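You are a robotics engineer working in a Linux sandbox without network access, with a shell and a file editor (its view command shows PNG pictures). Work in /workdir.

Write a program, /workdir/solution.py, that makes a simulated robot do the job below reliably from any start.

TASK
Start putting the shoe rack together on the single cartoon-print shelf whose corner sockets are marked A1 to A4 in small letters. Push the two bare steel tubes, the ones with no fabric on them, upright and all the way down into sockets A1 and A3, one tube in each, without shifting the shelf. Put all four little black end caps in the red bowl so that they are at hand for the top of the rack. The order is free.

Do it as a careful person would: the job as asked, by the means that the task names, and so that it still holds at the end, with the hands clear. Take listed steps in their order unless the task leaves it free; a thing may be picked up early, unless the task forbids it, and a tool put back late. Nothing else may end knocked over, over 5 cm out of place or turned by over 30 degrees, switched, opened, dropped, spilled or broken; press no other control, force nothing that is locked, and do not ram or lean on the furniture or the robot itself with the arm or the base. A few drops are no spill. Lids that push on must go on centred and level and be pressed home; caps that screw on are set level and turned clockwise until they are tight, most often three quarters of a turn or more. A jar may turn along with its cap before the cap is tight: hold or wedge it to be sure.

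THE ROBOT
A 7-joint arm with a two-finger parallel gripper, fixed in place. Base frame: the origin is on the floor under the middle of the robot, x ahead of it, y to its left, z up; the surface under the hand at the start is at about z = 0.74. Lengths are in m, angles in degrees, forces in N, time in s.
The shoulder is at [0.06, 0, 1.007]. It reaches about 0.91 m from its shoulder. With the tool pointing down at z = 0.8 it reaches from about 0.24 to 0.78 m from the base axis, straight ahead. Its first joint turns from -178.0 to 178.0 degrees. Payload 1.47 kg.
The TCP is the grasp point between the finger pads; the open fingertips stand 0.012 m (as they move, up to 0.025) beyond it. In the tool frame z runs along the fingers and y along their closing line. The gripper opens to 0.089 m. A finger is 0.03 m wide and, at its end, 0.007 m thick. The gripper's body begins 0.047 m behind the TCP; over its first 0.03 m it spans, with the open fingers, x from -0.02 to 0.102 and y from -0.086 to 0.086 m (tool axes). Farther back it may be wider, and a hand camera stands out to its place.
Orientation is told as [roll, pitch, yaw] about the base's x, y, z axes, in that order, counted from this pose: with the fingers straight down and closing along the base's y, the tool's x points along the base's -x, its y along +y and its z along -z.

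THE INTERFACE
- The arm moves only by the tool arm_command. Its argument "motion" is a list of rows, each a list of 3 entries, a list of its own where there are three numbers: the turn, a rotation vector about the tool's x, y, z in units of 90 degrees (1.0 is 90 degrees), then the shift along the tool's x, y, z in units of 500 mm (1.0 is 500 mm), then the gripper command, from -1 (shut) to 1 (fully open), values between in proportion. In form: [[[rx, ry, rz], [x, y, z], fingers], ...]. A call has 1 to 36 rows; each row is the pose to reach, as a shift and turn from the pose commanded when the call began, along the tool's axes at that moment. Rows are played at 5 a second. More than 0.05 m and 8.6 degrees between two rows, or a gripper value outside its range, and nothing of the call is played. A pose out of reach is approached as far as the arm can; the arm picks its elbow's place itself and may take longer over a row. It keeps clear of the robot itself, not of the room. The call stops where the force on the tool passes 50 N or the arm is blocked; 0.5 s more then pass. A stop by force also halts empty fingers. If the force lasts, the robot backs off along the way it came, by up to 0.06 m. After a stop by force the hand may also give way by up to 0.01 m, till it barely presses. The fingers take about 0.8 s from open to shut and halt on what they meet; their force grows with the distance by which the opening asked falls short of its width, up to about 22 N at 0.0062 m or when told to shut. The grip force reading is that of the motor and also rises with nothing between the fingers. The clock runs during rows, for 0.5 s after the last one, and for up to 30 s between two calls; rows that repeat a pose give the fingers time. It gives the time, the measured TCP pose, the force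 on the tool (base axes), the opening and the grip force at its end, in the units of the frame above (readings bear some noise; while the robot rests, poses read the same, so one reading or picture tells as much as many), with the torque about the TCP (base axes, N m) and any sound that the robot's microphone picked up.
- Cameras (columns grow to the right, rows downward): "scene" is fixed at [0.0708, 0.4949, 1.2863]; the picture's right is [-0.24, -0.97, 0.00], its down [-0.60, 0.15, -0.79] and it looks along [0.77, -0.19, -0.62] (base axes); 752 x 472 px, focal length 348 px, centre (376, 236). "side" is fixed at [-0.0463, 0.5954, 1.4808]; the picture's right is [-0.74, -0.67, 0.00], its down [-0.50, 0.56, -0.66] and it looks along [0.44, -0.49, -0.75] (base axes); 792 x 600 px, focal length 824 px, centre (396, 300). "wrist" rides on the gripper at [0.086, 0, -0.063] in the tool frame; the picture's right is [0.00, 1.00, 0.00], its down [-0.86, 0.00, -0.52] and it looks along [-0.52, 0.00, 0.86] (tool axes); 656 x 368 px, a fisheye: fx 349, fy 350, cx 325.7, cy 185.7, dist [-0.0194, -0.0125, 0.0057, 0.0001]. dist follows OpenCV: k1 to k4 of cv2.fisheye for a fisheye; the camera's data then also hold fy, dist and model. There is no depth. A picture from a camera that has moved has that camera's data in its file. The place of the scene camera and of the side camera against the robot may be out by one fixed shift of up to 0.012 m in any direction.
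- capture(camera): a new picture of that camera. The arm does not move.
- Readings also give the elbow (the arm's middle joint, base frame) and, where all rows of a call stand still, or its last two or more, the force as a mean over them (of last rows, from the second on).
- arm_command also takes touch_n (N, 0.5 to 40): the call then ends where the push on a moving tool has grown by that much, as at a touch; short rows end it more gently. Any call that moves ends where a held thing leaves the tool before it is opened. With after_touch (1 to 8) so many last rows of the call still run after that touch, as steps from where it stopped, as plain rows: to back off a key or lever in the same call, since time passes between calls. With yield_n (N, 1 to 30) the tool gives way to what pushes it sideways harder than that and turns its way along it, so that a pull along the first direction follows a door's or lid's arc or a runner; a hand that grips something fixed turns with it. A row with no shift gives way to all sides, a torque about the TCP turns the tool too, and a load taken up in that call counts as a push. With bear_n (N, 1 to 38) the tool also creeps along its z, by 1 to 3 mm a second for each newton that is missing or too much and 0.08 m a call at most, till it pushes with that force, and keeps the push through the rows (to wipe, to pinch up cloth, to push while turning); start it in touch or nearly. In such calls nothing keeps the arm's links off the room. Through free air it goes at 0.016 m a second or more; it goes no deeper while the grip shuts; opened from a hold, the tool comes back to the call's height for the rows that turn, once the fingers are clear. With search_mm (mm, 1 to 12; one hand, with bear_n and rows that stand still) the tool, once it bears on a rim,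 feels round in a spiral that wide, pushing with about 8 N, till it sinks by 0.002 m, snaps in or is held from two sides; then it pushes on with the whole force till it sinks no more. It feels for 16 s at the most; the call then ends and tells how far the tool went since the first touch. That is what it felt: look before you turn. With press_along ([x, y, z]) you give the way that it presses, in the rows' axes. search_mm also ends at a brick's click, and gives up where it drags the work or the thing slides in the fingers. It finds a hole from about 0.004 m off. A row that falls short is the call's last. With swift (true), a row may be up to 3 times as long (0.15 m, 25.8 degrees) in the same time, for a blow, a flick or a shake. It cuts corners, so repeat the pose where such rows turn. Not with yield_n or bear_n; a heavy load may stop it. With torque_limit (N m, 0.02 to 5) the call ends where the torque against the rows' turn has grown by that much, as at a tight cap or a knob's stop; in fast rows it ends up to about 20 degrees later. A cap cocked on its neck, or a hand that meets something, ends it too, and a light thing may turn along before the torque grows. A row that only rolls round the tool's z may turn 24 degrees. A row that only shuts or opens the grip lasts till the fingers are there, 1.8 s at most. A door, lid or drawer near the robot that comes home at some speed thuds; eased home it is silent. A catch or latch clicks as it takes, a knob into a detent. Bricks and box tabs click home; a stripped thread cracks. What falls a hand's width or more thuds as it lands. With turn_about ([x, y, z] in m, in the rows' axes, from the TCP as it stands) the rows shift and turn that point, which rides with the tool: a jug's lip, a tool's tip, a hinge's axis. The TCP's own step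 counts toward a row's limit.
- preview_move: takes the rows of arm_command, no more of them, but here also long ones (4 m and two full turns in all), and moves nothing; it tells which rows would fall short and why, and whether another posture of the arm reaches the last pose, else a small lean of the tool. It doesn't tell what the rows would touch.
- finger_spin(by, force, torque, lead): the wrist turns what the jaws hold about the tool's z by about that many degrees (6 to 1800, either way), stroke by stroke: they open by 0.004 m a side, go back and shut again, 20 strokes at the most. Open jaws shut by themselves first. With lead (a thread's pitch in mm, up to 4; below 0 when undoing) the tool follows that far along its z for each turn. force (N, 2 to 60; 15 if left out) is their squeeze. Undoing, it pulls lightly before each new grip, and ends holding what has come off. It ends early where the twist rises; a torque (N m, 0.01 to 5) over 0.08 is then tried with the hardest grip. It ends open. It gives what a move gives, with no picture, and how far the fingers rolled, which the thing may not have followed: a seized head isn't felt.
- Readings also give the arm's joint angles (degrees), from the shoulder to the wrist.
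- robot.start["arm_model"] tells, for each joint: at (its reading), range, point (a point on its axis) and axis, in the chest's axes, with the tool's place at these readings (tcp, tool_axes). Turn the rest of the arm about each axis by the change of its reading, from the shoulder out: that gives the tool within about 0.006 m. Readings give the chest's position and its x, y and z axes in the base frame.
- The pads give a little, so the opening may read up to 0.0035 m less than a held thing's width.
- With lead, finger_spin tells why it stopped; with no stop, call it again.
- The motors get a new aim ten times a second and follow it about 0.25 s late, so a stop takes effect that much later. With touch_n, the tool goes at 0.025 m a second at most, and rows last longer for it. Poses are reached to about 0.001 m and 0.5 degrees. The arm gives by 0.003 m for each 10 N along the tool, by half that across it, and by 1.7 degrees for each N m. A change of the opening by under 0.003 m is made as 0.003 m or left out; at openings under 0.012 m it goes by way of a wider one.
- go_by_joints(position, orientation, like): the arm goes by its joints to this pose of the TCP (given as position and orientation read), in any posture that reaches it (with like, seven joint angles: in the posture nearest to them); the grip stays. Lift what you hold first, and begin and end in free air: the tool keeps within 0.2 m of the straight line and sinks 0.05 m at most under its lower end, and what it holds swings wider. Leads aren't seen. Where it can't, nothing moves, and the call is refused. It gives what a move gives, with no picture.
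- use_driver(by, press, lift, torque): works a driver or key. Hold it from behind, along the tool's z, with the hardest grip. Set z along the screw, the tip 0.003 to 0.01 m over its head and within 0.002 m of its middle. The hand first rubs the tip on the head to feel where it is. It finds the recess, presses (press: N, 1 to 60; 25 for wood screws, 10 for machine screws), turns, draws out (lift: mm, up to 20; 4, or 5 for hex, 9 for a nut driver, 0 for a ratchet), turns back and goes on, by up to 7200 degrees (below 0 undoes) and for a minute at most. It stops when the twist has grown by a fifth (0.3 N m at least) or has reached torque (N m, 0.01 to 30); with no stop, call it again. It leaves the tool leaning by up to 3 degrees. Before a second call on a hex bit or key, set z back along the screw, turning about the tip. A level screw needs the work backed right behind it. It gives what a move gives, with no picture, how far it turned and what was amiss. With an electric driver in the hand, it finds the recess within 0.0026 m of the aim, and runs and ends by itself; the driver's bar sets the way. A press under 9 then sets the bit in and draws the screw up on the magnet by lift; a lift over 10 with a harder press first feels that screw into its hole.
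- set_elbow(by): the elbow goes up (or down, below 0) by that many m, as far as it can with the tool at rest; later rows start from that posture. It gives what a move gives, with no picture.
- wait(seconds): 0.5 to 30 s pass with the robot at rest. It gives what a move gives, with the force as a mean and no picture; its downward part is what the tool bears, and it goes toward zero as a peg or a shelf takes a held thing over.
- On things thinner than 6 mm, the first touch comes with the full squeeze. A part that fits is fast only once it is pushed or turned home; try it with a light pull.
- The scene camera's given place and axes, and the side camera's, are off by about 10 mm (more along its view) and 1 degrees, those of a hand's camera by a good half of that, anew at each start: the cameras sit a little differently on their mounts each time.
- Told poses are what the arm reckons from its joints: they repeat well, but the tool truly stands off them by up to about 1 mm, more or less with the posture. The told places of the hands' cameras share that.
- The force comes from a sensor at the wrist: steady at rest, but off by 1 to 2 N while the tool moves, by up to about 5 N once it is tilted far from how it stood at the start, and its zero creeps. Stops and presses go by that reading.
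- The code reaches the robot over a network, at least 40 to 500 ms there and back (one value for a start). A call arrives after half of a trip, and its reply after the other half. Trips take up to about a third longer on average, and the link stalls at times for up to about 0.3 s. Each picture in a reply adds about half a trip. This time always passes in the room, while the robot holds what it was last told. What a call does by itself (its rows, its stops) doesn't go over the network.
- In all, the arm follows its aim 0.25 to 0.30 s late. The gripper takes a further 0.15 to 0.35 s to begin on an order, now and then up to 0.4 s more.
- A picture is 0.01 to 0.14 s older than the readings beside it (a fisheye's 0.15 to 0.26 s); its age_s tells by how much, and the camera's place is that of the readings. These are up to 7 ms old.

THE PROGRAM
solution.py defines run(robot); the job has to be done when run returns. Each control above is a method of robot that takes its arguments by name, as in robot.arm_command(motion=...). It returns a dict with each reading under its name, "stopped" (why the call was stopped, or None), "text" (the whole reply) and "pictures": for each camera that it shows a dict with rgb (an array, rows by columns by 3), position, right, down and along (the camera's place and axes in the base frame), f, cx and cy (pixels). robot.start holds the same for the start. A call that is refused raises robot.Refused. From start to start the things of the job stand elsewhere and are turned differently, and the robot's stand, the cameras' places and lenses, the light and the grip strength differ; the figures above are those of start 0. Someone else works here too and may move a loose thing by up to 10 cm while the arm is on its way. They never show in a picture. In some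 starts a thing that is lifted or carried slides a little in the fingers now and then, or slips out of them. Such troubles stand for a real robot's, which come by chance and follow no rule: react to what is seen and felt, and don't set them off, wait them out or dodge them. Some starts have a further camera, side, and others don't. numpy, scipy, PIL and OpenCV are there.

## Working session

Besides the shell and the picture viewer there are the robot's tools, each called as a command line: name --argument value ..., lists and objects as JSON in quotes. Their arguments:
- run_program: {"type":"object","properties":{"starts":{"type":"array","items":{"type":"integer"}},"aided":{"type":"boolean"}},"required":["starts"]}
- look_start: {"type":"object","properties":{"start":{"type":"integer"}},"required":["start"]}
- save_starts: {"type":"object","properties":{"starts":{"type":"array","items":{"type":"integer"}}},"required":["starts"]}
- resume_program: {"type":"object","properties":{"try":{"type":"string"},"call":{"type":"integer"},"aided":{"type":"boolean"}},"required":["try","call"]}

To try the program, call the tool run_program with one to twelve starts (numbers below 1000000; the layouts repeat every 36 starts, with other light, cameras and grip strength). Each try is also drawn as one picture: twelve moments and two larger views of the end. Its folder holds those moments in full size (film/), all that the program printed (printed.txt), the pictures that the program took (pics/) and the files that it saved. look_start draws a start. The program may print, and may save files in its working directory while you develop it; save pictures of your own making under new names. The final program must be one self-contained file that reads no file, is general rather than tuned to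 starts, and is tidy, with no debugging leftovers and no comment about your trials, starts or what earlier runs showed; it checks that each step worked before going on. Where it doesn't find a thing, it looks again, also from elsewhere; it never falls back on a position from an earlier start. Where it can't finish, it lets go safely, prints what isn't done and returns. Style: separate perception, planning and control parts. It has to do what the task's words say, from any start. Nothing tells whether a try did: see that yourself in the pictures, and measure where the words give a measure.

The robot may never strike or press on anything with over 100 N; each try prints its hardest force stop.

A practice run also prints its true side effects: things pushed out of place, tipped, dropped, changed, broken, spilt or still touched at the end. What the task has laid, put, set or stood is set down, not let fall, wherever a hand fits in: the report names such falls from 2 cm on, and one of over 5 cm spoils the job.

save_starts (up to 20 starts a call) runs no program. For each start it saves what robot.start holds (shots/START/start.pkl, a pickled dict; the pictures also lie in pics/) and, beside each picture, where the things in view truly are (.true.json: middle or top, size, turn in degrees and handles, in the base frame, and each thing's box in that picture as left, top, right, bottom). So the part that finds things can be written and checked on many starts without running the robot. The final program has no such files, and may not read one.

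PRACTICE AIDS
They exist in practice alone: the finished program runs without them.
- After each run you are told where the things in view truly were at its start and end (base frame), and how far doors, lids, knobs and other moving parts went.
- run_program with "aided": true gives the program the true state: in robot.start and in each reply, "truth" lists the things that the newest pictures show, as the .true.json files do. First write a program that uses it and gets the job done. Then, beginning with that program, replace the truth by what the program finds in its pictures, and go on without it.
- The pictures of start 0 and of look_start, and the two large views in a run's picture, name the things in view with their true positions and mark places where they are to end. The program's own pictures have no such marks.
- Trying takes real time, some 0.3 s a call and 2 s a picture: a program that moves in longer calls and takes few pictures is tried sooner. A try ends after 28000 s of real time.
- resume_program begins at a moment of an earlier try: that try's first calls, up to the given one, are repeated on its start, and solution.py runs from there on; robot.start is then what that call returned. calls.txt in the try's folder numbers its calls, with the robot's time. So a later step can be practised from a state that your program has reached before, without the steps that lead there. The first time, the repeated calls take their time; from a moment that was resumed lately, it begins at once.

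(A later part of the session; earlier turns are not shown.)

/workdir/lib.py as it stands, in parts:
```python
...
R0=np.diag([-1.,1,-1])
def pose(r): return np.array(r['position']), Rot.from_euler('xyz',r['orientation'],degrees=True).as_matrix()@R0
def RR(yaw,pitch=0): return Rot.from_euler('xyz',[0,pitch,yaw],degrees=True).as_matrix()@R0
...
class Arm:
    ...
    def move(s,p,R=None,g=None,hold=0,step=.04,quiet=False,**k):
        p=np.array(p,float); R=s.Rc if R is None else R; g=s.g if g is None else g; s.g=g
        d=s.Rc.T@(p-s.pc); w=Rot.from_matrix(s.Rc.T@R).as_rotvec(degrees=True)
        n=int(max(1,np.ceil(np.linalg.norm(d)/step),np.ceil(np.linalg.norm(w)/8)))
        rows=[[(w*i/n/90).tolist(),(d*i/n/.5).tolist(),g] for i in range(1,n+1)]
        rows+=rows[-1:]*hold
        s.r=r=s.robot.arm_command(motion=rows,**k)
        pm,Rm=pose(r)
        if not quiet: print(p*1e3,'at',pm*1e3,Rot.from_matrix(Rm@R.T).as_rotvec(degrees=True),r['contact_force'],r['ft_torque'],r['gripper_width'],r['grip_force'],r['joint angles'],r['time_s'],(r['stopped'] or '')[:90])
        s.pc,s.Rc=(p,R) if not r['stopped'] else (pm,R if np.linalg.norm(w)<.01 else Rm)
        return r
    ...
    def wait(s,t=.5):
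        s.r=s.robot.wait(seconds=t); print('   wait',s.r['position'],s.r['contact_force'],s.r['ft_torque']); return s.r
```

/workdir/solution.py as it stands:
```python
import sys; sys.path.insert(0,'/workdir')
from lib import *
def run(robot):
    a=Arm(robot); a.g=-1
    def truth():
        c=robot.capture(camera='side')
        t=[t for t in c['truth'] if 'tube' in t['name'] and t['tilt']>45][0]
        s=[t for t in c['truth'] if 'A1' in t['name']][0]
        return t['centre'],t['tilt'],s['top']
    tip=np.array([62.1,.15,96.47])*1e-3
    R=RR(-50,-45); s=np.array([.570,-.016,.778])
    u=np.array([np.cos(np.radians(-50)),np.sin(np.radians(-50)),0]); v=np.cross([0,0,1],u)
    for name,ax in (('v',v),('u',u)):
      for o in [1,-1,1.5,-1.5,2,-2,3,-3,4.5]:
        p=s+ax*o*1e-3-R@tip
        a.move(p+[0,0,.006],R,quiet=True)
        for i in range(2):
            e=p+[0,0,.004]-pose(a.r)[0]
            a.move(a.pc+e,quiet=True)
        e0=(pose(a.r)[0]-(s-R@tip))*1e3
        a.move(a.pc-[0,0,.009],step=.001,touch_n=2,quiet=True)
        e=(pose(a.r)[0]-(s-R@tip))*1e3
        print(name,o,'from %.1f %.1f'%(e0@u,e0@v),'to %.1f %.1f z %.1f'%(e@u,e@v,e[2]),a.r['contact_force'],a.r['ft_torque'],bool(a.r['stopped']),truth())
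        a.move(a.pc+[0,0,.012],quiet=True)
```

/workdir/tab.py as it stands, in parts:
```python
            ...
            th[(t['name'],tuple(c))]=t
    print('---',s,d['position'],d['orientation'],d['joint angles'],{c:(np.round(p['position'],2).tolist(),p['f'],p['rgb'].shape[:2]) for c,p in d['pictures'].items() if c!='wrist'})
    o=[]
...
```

```bash
mkdir -p /workdir/src; cd /workdir/src
cat > a_head.py <<'E'
"""Stand two steel tubes in sockets A1 and A3 of a shelf and put four end caps in a bowl.

Lengths are in metres, angles in degrees, forces in newtons; places are in the base frame.
The file has four parts: perception, planning, control, and the job that joins them.
"""
from dataclasses import dataclass, field, replace

import cv2
import numpy as np
from scipy import ndimage
from scipy.optimize import least_squares
from scipy.spatial.transform import Rotation

# The things of the job.
TABLE_GUESS = 0.74
TUBE_LENGTH, TUBE_RADIUS = 0.165, 0.005
CAP_HEIGHT, CAP_RADIUS, STEM_RADIUS, FLANGE_HEIGHT = 0.017, 0.008, 0.005, 0.003
BOWL_HEIGHT, BOWL_RADIUS, BOWL_FLOOR, BOWL_FLOOR_RADIUS = 0.048, 0.067, 0.004, 0.040
SHELF_LENGTH, SHELF_WIDTH = 0.424, 0.228  # between the sockets' middles
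POST_HEIGHT, POST_RADIUS, BORE_RADIUS, BORE_DEPTH = 0.038, 0.008, 0.006, 0.018
CLUTTER_HEIGHT = 0.12
CAP_COUNT = 4
WANTED_SOCKETS = ("A1", "A3")

# The hand.
FULL_OPENING = 0.089
FINGER_REACH, FINGER_HALF_WIDTH = 0.025, 0.015  # nearly shut fingers, from the TCP
TUBE_PITCH = 45.0  # the hand leans this much to take a tube, and as much the other way to stand it

UP = np.array([0.0, 0.0, 1.0])
TOOL_DOWN = np.diag([-1.0, 1.0, -1.0])


class Trouble(Exception):
    """A step did not work out; the text says what was seen or felt."""


def unit(v):
    return v / np.linalg.norm(v, axis=-1, keepdims=True)


def wrap(angle):
    return (angle + 180.0) % 360.0 - 180.0


def heading(angle):
    """The level unit vector at this angle from the base's x."""
    return np.array([np.cos(np.radians(angle)), np.sin(np.radians(angle)), 0.0])


def bearing(v):
    return float(np.degrees(np.arctan2(v[1], v[0])))


def at_height(p, z):
    return np.array([p[0], p[1], z])


def gap(a, b):
    """The level distance between two places."""
    return float(np.hypot(a[0] - b[0], a[1] - b[1]))


def tool_axes(orientation):
    return Rotation.from_euler("xyz", orientation, degrees=True).as_matrix() @ TOOL_DOWN


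@dataclass(frozen=True)
class Pose:
    """A pose of the hand with a level closing line. A positive pitch raises the camera's side."""
    p: np.ndarray
    yaw: float
    pitch: float = 0.0

    @property
    def R(self):
        return tool_axes([0.0, self.pitch, self.yaw])

    @staticmethod
    def placing(point, place, yaw, pitch):
        """The pose that brings a point of the tool frame to a place."""
        return Pose(place - tool_axes([0.0, pitch, yaw]) @ point, yaw, pitch)

    def shifted(self, by):
        return replace(self, p=self.p + by)

    def raised(self, by):
        return self.shifted(by * UP)


@dataclass(eq=False)
class Cap:
    p: np.ndarray  # its middle
    upright: bool = True


@dataclass(eq=False)
class Tube:
    p: np.ndarray  # its middle
    yaw: float


@dataclass(eq=False)
class Socket:
    p: np.ndarray  # the middle of its rim
    inward: float  # the bearing of the side bar that runs from it
    mark: str = ""
    filled: bool = False


@dataclass
class World:
    """What is known of the table and the things on it."""
    table: float = TABLE_GUESS
    bowl: np.ndarray = None  # the middle of its rim
    caps: list = field(default_factory=list)  # those outside the bowl
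    tubes: list = field(default_factory=list)  # those that lie about
    sockets: dict = field(default_factory=dict)  # by their marks

E
cat > c_planning.py <<'E'

# ------------------------------------------------------------------------------------------------
# Planning
# ------------------------------------------------------------------------------------------------

class Kinematics:
    """The arm's joints, solved for many poses at once."""

    REST = np.radians([0.0, 15.0, 0.0, 110.0, 0.0, 60.0, 0.0])
    PULL = np.array([0.0, 0.0, 1.0, 0.0, 0.35, 0.0, 0.0])

    def __init__(self, start):
        model = start["arm_model"]
        origin, chest = np.array(start["chest position"]), np.array(start["chest axes"])
        self.zero = np.radians(model["at"])
        self.low, self.high = np.radians(model["range"]).T
        self.points = origin + np.array(model["point"]) @ chest
        self.axes = unit(np.array(model["axis"]) @ chest)
        self.tcp = origin + np.array(model["tcp"]) @ chest
        self.tool = (np.array(model["tool_axes"]) @ chest).T
        self.shoulder = self.points[1]

    def azimuth(self, p):
        return bearing(p - self.shoulder)

    def place(self, azimuth, radius, z):
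        return at_height(self.shoulder + radius * heading(azimuth), z)

    def twist(self, pose):
        """The hand's yaw against the arm's plane; the last joint's stops lie at 0 and -360."""
        return (pose.yaw - self.azimuth(pose.p)) % 360.0 - 360.0

    def forward(self, q):
        n = len(q)
        R, t = np.tile(np.eye(3), (n, 1, 1)), np.zeros((n, 3))
        points, axes = np.empty((n, 7, 3)), np.empty((n, 7, 3))
        for j in range(7):
            points[:, j], axes[:, j] = R @ self.points[j] + t, R @ self.axes[j]
            R = R @ Rotation.from_rotvec(np.outer(q[:, j] - self.zero[j], self.axes[j])).as_matrix()
            t = points[:, j] - R @ self.points[j]
        return R @ self.tcp + t, R @ self.tool, points, axes

    def solve(self, poses):
        """Elbow-up joint angles (radians) for the poses, and which of them are reached."""
        goal_p, goal_R = np.array([s.p for s in poses]), np.array([s.R for s in poses])
        q = np.tile(self.REST, (len(poses), 1))
        q[:, 0] = np.radians([self.azimuth(s.p) for s in poses])
        q[:, 6] = np.radians([-180.0 - self.twist(s) for s in poses])
        for step in range(50):
            p, R, points, axes = self.forward(q)
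            turn = Rotation.from_matrix(goal_R @ R.transpose(0, 2, 1)).as_rotvec()
            error = np.hstack([goal_p - p, 0.25 * turn])
            J = np.concatenate([np.cross(axes, p[:, None] - points), 0.25 * axes], 2)
            inverse = J @ np.linalg.inv(J.transpose(0, 2, 1) @ J + 2e-4 * np.eye(6))
            pull = (0.4 if step < 40 else 0.0) * self.PULL * (self.REST - q)
            rest = error - np.einsum("nji,nj->ni", J, pull)
            dq = pull + np.einsum("nij,nj->ni", inverse, rest)
            dq *= np.minimum(1.0, 0.25 / (np.abs(dq).max(1, keepdims=True) + 1e-9))
            q = np.clip(q + dq, self.low, self.high)
        return q, np.linalg.norm(error, axis=1) < 0.002

    def strain(self, q):
        """How near the postures come to a joint's stop, full stretch or a straight wrist."""
        d = np.degrees(q)
        over = [np.abs(d[:, 6]) - 150, 45 - d[:, 3], d[:, 3] - 155, 25 - np.abs(d[:, 5]),
                d[:, 5] - 135, np.abs(d[:, 4]) - 80, np.abs(d[:, 2]) - 45]
        return np.sum(np.maximum(0.0, np.array(over) / 15.0) ** 2, 0)


@dataclass
class Block:
    """An upright prism with rounded corners that stands for a thing in the way."""
    p: np.ndarray
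    bottom: float
    top: float
    radius: float = 0.0
    half: tuple = (0.0, 0.0)
    yaw: float = 0.0

    def distance(self, points):
        d = points - self.p
        a = np.maximum(np.abs(d @ heading(self.yaw)) - self.half[0], 0.0)
        b = np.maximum(np.abs(d @ heading(self.yaw + 90)) - self.half[1], 0.0)
        level = np.hypot(a, b) - self.radius
        rise = np.maximum(points[..., 2] - self.top, self.bottom - points[..., 2])
        return (np.hypot(np.maximum(level, 0.0), np.maximum(rise, 0.0))
                + np.minimum(np.maximum(level, rise), 0.0))


def hand_balls(opening, held=None):
    """Balls (x, y, z, radius) that cover the hand and what it holds, in the tool frame."""
    balls = [(0.085, 0, -0.07, 0.026), (0.06, 0, -0.1, 0.018), (-0.045, 0, -0.12, 0.026),
             (0, 0, -0.19, 0.045), (0, 0, -0.25, 0.055)]
    for side in (-1, 1):
        y = side * opening / 2
        balls += [(x, y + side * 0.0035, z, 0.0045)
                  for x in (-0.012, -0.004, 0.004, 0.012) for z in (0.022, 0.014, 0.007)]
        balls += [(x, y + side * 0.007, z, 0.009) for x in (-0.008, 0.008) for z in (0, -0.012, -0.024)]
        balls += [(0, y + side * 0.014, -0.04, 0.018), (0, y + side * 0.035, -0.065, 0.018),
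                  (0, side * 0.025, -0.115, 0.042), (0, side * 0.02, -0.15, 0.042)]
    balls = np.array(balls, float)
    return balls if held is None else np.vstack([balls, held])


def tube_balls(tip, direction):
    points = tip - np.outer(np.linspace(0.004, TUBE_LENGTH - 0.004, 15), direction)
    return np.column_stack([points, np.full(len(points), 0.007)])


CAP_BALL = np.array([[0.0, 0.0, FINGER_REACH, 0.011]])


def blocks_of(world, but=None):
    """All that stands on the table, but for the one thing that the hand is to work on."""
    z = world.table
    blocks = [Block(c.p, z, c.p[2] + CAP_HEIGHT / 2, CAP_RADIUS) for c in world.caps if c is not but]
    blocks += [Block(t.p, z, t.p[2] + TUBE_RADIUS, TUBE_RADIUS, (TUBE_LENGTH / 2 - 0.003, 0), t.yaw)
               for t in world.tubes if t is not but]
    if world.bowl is not None and world.bowl is not but:
        blocks += [Block(world.bowl, z + k * BOWL_HEIGHT / 3, z + (k + 1) * BOWL_HEIGHT / 3, radius)
                   for k, radius in enumerate(np.linspace(0.054, BOWL_RADIUS + 0.002, 3))]
    blocks += [Block(s.p, z, s.p[2] - BORE_DEPTH + TUBE_LENGTH, 0.012)
               for s in world.sockets.values() if s.filled]
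    if all(mark in world.sockets for mark in WANTED_SOCKETS):
        a, b = (world.sockets[mark] for mark in WANTED_SOCKETS)
        middle, along = (a.p + b.p) / 2, unit(b.p - a.p)
        inward = np.cross(UP, along)
        inward *= np.sign(inward @ heading(a.inward))
        blocks += [Block(s.p + inward * SHELF_WIDTH / 2, z, z + POST_HEIGHT, POST_RADIUS,
                         (SHELF_WIDTH / 2, 0), bearing(inward)) for s in (a, b)]
        blocks.append(Block(middle + inward * SHELF_WIDTH / 2, z, z + POST_HEIGHT, 0.0,
                            (SHELF_WIDTH / 2 - 0.008, SHELF_LENGTH / 2), bearing(inward)))
        # The other parts of the kit lie beside the shelf; the hand keeps above them.
        blocks += [Block(middle + inward * 0.32 + side * along * (SHELF_LENGTH / 2 + 0.25), z,
                         z + CLUTTER_HEIGHT, 0.0, (0.3, 0.2), bearing(inward)) for side in (-1, 1)]
    return blocks


class Planner:
    """Chooses grasps, looks and ways that the arm can reach and that keep clear of things."""

    def __init__(self, kinematics, world):
        self.kin, self.world = kinematics, world

    def assess(self, poses, balls, but=None):
        """For each pose: the clearance of hand and wrist, and the strain (infinite out of reach)."""
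        q, reached = self.kin.solve(poses)
        _, _, points, axes = self.kin.forward(q)
        hand = np.array([s.p + balls[:, :3] @ s.R.T for s in poses])
        forearm = np.stack([points[:, 5] - d * axes[:, 4] for d in (0.0, 0.08, 0.16)], 1)
        centres = np.concatenate([hand, forearm], 1)
        radii = np.concatenate([balls[:, 3], np.full(3, 0.06)])
        room = np.where(radii > 0.015, centres[..., 2] - self.world.table, np.inf)
        for block in blocks_of(self.world, but):
            room = np.minimum(room, block.distance(centres))
        return (room - radii).min(1), np.where(reached, self.kin.strain(q), np.inf)

    def rank(self, options, costs, balls, but=None, wanted=0.015, least=-0.002):
        """Orders options (equally long lists of poses) by clearance, strain and their own costs."""
        room, strain = self.assess([s for option in options for s in option], balls, but)
        room, strain = room.reshape(len(options), -1).min(1), strain.reshape(len(options), -1).max(1)
        total = np.array(costs) + strain + 12.0 * np.maximum(0.0, 1.0 - room / wanted) ** 2
        return [(options[k], total[k]) for k in np.argsort(total)
                if np.isfinite(total[k]) and room[k] > least]

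    def turning(self, start, pose):
        return abs(self.kin.twist(pose) - self.kin.twist(start)) / 180.0

    def cap_grasp(self, cap, start):
        """The grasp of a cap and the opening to come down with."""
        foot = cap.p[2] - CAP_HEIGHT / 2
        tips = foot + (FLANGE_HEIGHT + 0.0015 if cap.upright else 0.0015)
        for opening in (0.034, 0.026, 0.021):
            options, costs = [], []
            for pitch in (0, 20, -20, 35):
                edge = np.array([-0.6 * FINGER_HALF_WIDTH * np.sign(pitch), 0.0, FINGER_REACH])
                lift = 0.4 * FINGER_HALF_WIDTH * abs(np.sin(np.radians(pitch)))
                for yaw in range(0, 360, 10):
                    grasp = Pose.placing(edge, at_height(cap.p, tips + lift), yaw, pitch)
                    options.append([grasp, grasp.raised(0.02), grasp.raised(0.06)])
                    costs.append(abs(pitch) / 10 + 0.5 * self.turning(start, grasp))
            ranked = self.rank(options, costs, hand_balls(opening), cap, wanted=0.01)
            if ranked and (ranked[0][1] < 8 or opening < 0.025):
                return ranked[0][0][0], opening
        raise Trouble("there is no room for the fingers at the cap")

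    def tube_grasps(self, tube):
        """Leaning grasps of a tube as (cost, pose, opening), the best first."""
        corner = np.array([-FINGER_HALF_WIDTH, 0.0, FINGER_REACH])
        found = []
        for opening, narrow in ((0.032, 0.0), (0.024, 1.0), (0.018, 3.0)):
            options, costs = [], []
            for yaw in (tube.yaw, tube.yaw + 180):
                for ahead in (0.09, 0.08, 0.1, 0.07, 0.11, 0.12):
                    place = tube.p + heading(yaw) * (ahead - TUBE_LENGTH / 2) - 0.0043 * UP
                    grasp = Pose.placing(corner, place, yaw, TUBE_PITCH)
                    options.append([grasp, grasp.raised(0.02), grasp.raised(0.07)])
                    costs.append(narrow + abs(ahead - 0.09) * 50)
            found += [(cost, option[0], opening) for option, cost
                      in self.rank(options, costs, hand_balls(opening), tube, wanted=0.008)]
        return sorted(found, key=lambda f: f[0])

    def stand_yaws(self, socket, tip, direction, start=None):
        """Yaws of the hand for standing a held tube in a socket as (cost, yaw), the best first."""
        pitch = upright_pitch(direction)
        options, costs = [], []
        for yaw in range(0, 360, 10):
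            home = Pose.placing(tip, socket.p - BORE_DEPTH * UP, yaw, pitch)
            options.append([home, home.raised(0.05), home.shifted(-0.07 * home.R[:, 2])])
            costs.append((abs(wrap(yaw - socket.inward)) / 60) ** 2
                         + (0.3 * self.turning(start, home) if start else 0.0))
        return [(cost, option[0].yaw) for option, cost
                in self.rank(options, costs, hand_balls(0.034), wanted=0.025, least=0.005)]

    def sweep(self, corners):
        """Short steps through (pose, twist) corners, swinging round the arm's base."""
        def polar(pose, twist):
            return np.array([self.kin.azimuth(pose.p), gap(pose.p, self.kin.shoulder), pose.p[2],
                             twist, pose.pitch])
        steps = []
        for a, b in zip(corners, corners[1:]):
            a, b = polar(*a), polar(*b)
            d = b - a
            length = np.linalg.norm([np.radians(d[0]) * max(a[1], b[1]), d[1], d[2]])
            turn = np.hypot(d[0] + d[3], d[4])
            if length < 1e-5 and turn < 1e-3:
                continue
            n = int(np.ceil(max(length / 0.02, turn / 5.0)))
            for azimuth, radius, z, twist, pitch in a + np.outer(np.arange(1, n + 1) / n, d):
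                steps.append(Pose(self.kin.place(azimuth, radius, z), azimuth + twist, pitch))
        return steps

    def routes(self, start, twist, goal, balls, but=None):
        """Yields clear ways from a pose to another, low and direct ones first."""
        ends, _ = self.assess([start, goal], balls, but)
        needed = min(0.02, ends.min() - 0.002)
        first, last = (start, twist), (goal, self.kin.twist(goal))
        azimuth = (self.kin.azimuth(start.p) + self.kin.azimuth(goal.p)) / 2
        strained = []
        for rise in (0.0, 0.1, 0.14, 0.18, 0.22, 0.27, 0.33):
            z = self.world.table + rise
            over = [(replace(s, p=at_height(s.p, max(s.p[2], z))), t) for s, t in (first, last)]
            middle = (Pose(self.kin.place(azimuth, 0.45, (over[0][0].p[2] + over[1][0].p[2]) / 2), 0.0),
                      (first[1] + last[1]) / 2)
            near = [(replace(s, p=self.kin.place(self.kin.azimuth(s.p),
                                                 min(gap(s.p, self.kin.shoulder), 0.55), s.p[2])), t)
                    for s, t in over]
            for via in (over, [over[0], middle, over[1]], near):
                steps = self.sweep([first, *via, last]) or [goal]
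                room, strain = self.assess(steps, balls, but)
                if room.min() < needed:
                    continue
                if strain.max() <= max(strain[0], strain[-1]) + 3.0:
                    yield steps
                else:
                    strained.append(steps)
        yield from strained


def upright_pitch(direction):
    """The hand's pitch at which a direction of the tool frame points straight down."""
    return -float(np.degrees(np.arctan2(direction[0], direction[2])))

E
cat > d_control.py <<'E'

# ------------------------------------------------------------------------------------------------
# Control
# ------------------------------------------------------------------------------------------------

class Arm:
    """Turns poses into the robot's rows and keeps the latest readings."""

    MAX_ROWS = 36

    def __init__(self, robot):
        self.robot = robot
        self.reading = robot.start
        self.aim_p, self.aim_R = self.p, self.R
        self.opening = self.width

    @property
    def p(self):
        return np.array(self.reading["position"])

    @property
    def R(self):
        return tool_axes(self.reading["orientation"])

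    @property
    def pose(self):
        _, pitch, yaw = self.reading["orientation"]
        return Pose(self.p, yaw, pitch)

    @property
    def width(self):
        return self.reading["gripper_width"]

    @property
    def force(self):
        return np.array(self.reading["contact_force"])

    @property
    def wrist_turn(self):
        """Roughly the hand's twist as the wrist's joints have it, whole turns included."""
        angles = self.reading["joint angles"]
        return -180.0 - angles[4] - angles[6]

    def rows(self, frames):
        fingers = float(np.clip(2 * self.opening / FULL_OPENING - 1, -1, 1))
        return [[(Rotation.from_matrix(self.aim_R.T @ R).as_rotvec(degrees=True) / 90).tolist(),
                 (self.aim_R.T @ (p - self.aim_p) / 0.5).tolist(), fingers] for p, R in frames]

    def play(self, frames, **options):
        """Goes through (position, axes) frames; gives the reason of a stop, or None."""
        for k in range(0, len(frames), self.MAX_ROWS):
            part = frames[k:k + self.MAX_ROWS]
            self.reading = self.robot.arm_command(motion=self.rows(part), **options)
            if self.reading["stopped"]:
                self.aim_p, self.aim_R = self.p, self.R
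                return self.reading["stopped"]
            self.aim_p, self.aim_R = part[-1]
        return None

    def line(self, p, R, step):
        turn = Rotation.from_matrix(R @ self.aim_R.T).as_rotvec()
        n = int(max(1, np.ceil(np.linalg.norm(p - self.aim_p) / step),
                    np.ceil(np.degrees(np.linalg.norm(turn)) / 5)))
        return [(self.aim_p + (p - self.aim_p) * s, Rotation.from_rotvec(turn * s).as_matrix() @ self.aim_R)
                for s in np.arange(1, n + 1) / n]

    def move(self, pose, step=0.02, **options):
        return self.play(self.line(pose.p, pose.R, step), **options)

    def shift(self, by, step=0.02, **options):
        return self.play(self.line(self.aim_p + by, self.aim_R, step), **options)

    def follow(self, poses):
        return self.play([(s.p, s.R) for s in poses])

    def can_follow(self, poses):
        stride = int(np.ceil(len(poses) / (self.MAX_ROWS - 1)))
        frames = [(s.p, s.R) for s in poses[::-1][::stride][::-1]]
        try:
            return "every row is in reach" in self.robot.preview_move(motion=self.rows(frames))["text"]
        except self.robot.Refused:
            return False

    def miss(self, pose):
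        """How far the hand is from a pose: the distance and the angle."""
        return (float(np.linalg.norm(self.p - pose.p)),
                float(np.degrees(Rotation.from_matrix(self.R @ pose.R.T).magnitude())))

    def resync(self):
        """Takes the measured pose for the commanded one; only with nothing touched."""
        self.aim_p, self.aim_R = self.p, self.R

    def repose(self, pose, angles):
        """Goes to a pose by the joints, into the posture nearest to the given one."""
        try:
            self.reading = self.robot.go_by_joints(
                position=pose.p.tolist(), orientation=[0.0, float(pose.pitch), float(wrap(pose.yaw))],
                like=np.degrees(angles).tolist())
        except self.robot.Refused:
            return False
        self.resync()
        return not self.reading["stopped"]

    def settle(self, point, place, within=0.0004, tries=6):
        """Nudges the hand till a point of the tool frame stands level over a place."""
        for _ in range(tries):
            error = at_height(place - (self.p + self.R @ point), 0.0)
            if np.linalg.norm(error) < within:
                return
            self.shift(0.8 * error)

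    def touch(self, by, force, step=0.002):
        """Feels along a shift; tells whether something was met."""
        return self.shift(by, step, touch_n=force) is not None

    def grip(self, opening):
        self.opening = opening
        self.play([(self.aim_p, self.aim_R)] * (2 if opening == 0 else 4))

    def weigh(self):
        self.reading = self.robot.wait(seconds=0.5)
        return self.force

    def picture(self):
        """A picture of the hand's camera, taken once the arm has come to rest."""
        self.weigh()
        return self.robot.capture(camera="wrist")["pictures"]["wrist"]

E
cat > ../aided_job.py <<'E'

np.set_printoptions(precision=1,suppress=True,linewidth=200)
def run(robot):
    arm=Arm(robot); kin=Kinematics(robot.start); w=World(); pl=Planner(kin,w)
    def truth(cam='wrist'):
        return robot.capture(camera=cam)['truth']
    def update(T):
        for t in T:
            n=t['name']
            if 'socket' in n:
                m=n[-2:]; f=w.sockets[m].filled if m in w.sockets else False
                if m in w.sockets: w.sockets[m].p=np.array(t['top'])+[0,0,.018]
                else: w.sockets[m]=Socket(np.array(t['top'])+[0,0,.018],t['yaw'],m)
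            if 'bowl' in n:
                b=at_height(t['centre'],.788)
                if w.bowl is not None and gap(b,w.bowl)>.004: print('BOWL MOVED',w.bowl*1e3,b*1e3,arm.reading['time_s'])
                w.bowl=b
    def everything():
        T=truth('scene')
        try: T2=truth('side')
        except robot.Refused: T2=[]
        T+= [t for t in T2 if t not in T and not any(t.get('centre',0)==u.get('centre',1) for u in T)]
        update(T)
        caps=[Cap(np.array(t['centre']),t['tilt']<20) for t in T if t['name']=='end cap' and gap(t['centre'],w.bowl)>.05]
        tubes=[Tube(np.array(t['centre']),t['yaw']) for t in T if t['name']=='short steel tube' and t['tilt']<30]
        return caps,tubes
    def travel(goal,balls,but=None):
        s=arm.pose; tw=kin.twist(s); tw+=360*round((arm.wrist_turn-tw)/360)
        for k,steps in enumerate(pl.routes(s,tw,goal,balls,but)):
            if arm.can_follow(steps):
                st=arm.follow(steps)
                d,a=arm.miss(goal)
                if st or d>.003 or a>1.5 or k: print('  travel',k,len(steps),st,d,a,arm.reading['joint angles'])
                if st: raise Trouble(st)
                if d>.0015 or a>.7: arm.resync()
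                return
            print('  preview says no',robot.preview_move(motion=arm.rows([(s.p,s.R) for s in steps[::-1][::3][::-1]]))['text'][:200],arm.reading['joint angles'])
            if k>3: break
        raise Trouble('no way')
    def inhand(name,tag):
        T=[t for t in truth() if t['name']==name]
        if not T: print('   ',tag,'not seen',arm.width); return
        t=min(T,key=lambda t:np.linalg.norm(np.array(t['centre'])-arm.p))
        print('   ',tag,arm.reading['time_s'],arm.R.T@(np.array(t['centre'])-arm.p)*1e3,'tilt',t['tilt'],'w',arm.width,arm.reading['grip_force'])
        return t
    update(robot.start['truth']); w.caps,w.tubes=everything()
    spots=[(-1,-1),(1,-1),(-1,1),(1,1)]; done=0
    for attempt in range(8):
        if not w.caps: break
        cap=min(w.caps,key=lambda c:gap(c.p,w.bowl))
        try:
            g,o=pl.cap_grasp(cap,arm.pose); arm.opening=o
            travel(g.raised(.06),hand_balls(o))
            T=[t for t in truth() if t['name']=='end cap' and gap(t['centre'],cap.p)<.004]
            if not T: raise Trouble('CAP MOVED')
            arm.move(g.raised(.01)); arm.move(g,.004); 
            T=[t for t in truth() if t['name']=='end cap' and gap(t['centre'],cap.p)<.004]
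            if not T: arm.move(g.raised(.06)); raise Trouble('CAP MOVED LATE')
            arm.grip(0); inhand('end cap','grip')
            w.caps.remove(cap)
            st=arm.move(g.raised(.065),.01); inhand('end cap','lift')
            if st: raise Trouble(st)
            yaw=kin.azimuth(w.bowl)-90 if kin.twist(g)>-180 else kin.azimuth(w.bowl)+90
            travel(Pose(at_height(w.bowl,.83),yaw),hand_balls(.01,CAP_BALL)); inhand('end cap','bowl')
            update(truth())
            a,b=spots[done%4]; az=kin.azimuth(w.bowl)
            P=Pose(at_height(w.bowl+.012*a*heading(az)+.012*b*heading(az+90),.83),yaw)
            arm.move(P); arm.move(P.raised(-.045),.01)
            met=arm.touch(-.02*UP,1.5); print('    floor',met,arm.p[2]); inhand('end cap','down')
            arm.grip(.019); arm.move(P,.01); done+=1
        except Trouble as e:
            print('TROUBLE',e,arm.reading['time_s'],arm.p*1e3); arm.grip(.03); arm.shift(.05*UP); w.caps,w.tubes=everything(); print([c.p*1e3 for c in w.caps])
    for attempt in range(5):
        free=[s for s in w.sockets.values() if not s.filled]
        if not free or not w.tubes: break
        try:
            tube=w.tubes[0]; others=w.tubes[1:]
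            s=max(free,key=lambda s:min([gap(s.p,t.p) for t in others]+[1]))
            G=pl.tube_grasps(tube)
            if not G: raise Trouble('no grasp')
            c,g,o=G[0]; arm.opening=o; print('tube',tube.p*1e3,tube.yaw,'cost',round(c,1),g.yaw,o)
            travel(g.raised(.07),hand_balls(o))
            T=[t for t in truth() if t['name']=='short steel tube' and gap(t['centre'],tube.p)<.004]
            if not T: raise Trouble('TUBE MOVED')
            arm.move(g.raised(.008)); arm.touch(-.012*UP,1.5); arm.shift(.0007*UP)
            T=[t for t in truth() if t['name']=='short steel tube' and gap(t['centre'],tube.p)<.004]
            if not T: raise Trouble('TUBE MOVED LATE')
            arm.grip(0); t=inhand('short steel tube','grip')
            d=arm.R.T@-heading(g.yaw); tip=arm.R.T@(np.array(t['centre'])-arm.p)+d*.0825; tip[1]=0
            w.tubes.remove(tube)
            st=arm.move(g.raised(.07),.01); inhand('short steel tube','lift')
            if st: raise Trouble(st)
            c,yaw=pl.stand_yaws(s,tip,d,arm.pose)[0]; print('   stand',s.mark,round(c,1),yaw-s.inward)
            P=Pose.placing(tip,s.p+.03*UP,yaw,upright_pitch(d))
            travel(P,hand_balls(.01,tube_balls(tip,d))); t=inhand('short steel tube','socket'); print('   ',arm.reading['joint angles'])
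            if t['tilt']<85: print('PIVOTED')
            tip=arm.R.T@(np.array(t['centre'])-.0825*UP-arm.p)
            P=Pose.placing(tip,s.p+.004*UP,yaw,upright_pitch(d))
            arm.move(P,.01); arm.settle(tip,s.p); inhand('short steel tube','over')
            met=arm.touch(-.009*UP,2,.001)
            if met: print('RIM'); arm.shift(.02*UP); break
            met=arm.touch(-.03*UP,14,.002); print('    pushed',met,(arm.p+arm.R@tip)*1e3,arm.force); inhand('short steel tube','home')
            arm.grip(.032); s.filled=True
            arm.shift(-.07*arm.R[:,2],.01); arm.resync(); truth()
        except Trouble as e:
            print('TROUBLE',e,arm.reading['time_s'],arm.p*1e3); truth(); arm.grip(.03); arm.shift(.03*UP); w.caps,w.tubes=everything(); print([(c.p*1e3,c.yaw) for c in w.tubes])
E
cd ..; cat src/a_head.py src/c_planning.py src/d_control.py aided_job.py > solution.py; python3 - <<'E'
import pickle,time,numpy as np
import solution as S
d=pickle.load(open('shots/0/start.pkl','rb')); k=S.Kinematics(d)
P=[S.Pose(np.array([.554,.002,.89]),y,-45) for y in range(-170,180,30)]
t=time.time(); q,ok=k.solve(P); print(time.time()-t)
for p,a,b,c in zip(P,np.degrees(q),ok,k.strain(q)): print(p.yaw,a,b,round(c,1))
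E
```

```text
0.020301103591918945
-170 [  3.6  51.8  -1.   55.8  -5.  117.1  -7.8] True 0.0
-140 [ 13.1  42.5  -3.3  72.9 -19.2 104.5 -28.2] True 0.0
-110 [ 20.1  29.2  -4.5  96.  -33.1  85.6 -42.5] True 0.0
-80 [ 21.3  15.4  -3.9 118.1 -49.5  64.7 -53. ] True 0.0
-50 [ 13.1   3.6  -1.2 135.2 -70.9  41.2 -61.8] True 0.0
-20 [  -1.7   -0.4   -0.   140.2 -104.1   13.2  -62.4] True 3.2
10 [  7.3   1.4  -1.5 136.1 127.2   3.8  49.7] True 11.9
40 [ -7.5   0.9   0.3 138.9  80.1  31.8  64.1] True 0.0
70 [-19.1  10.8   3.1 124.8  56.3  57.   56.2] True 0.0
100 [-20.9  24.3   4.5 104.   38.4  78.5  46.5] True 0.0
130 [-15.5  38.    3.8  80.8  23.9  98.3  33.8] True 0.0
160 [ -6.6  49.4   1.9  60.1  10.1 114.   15.6] True 0.0
```

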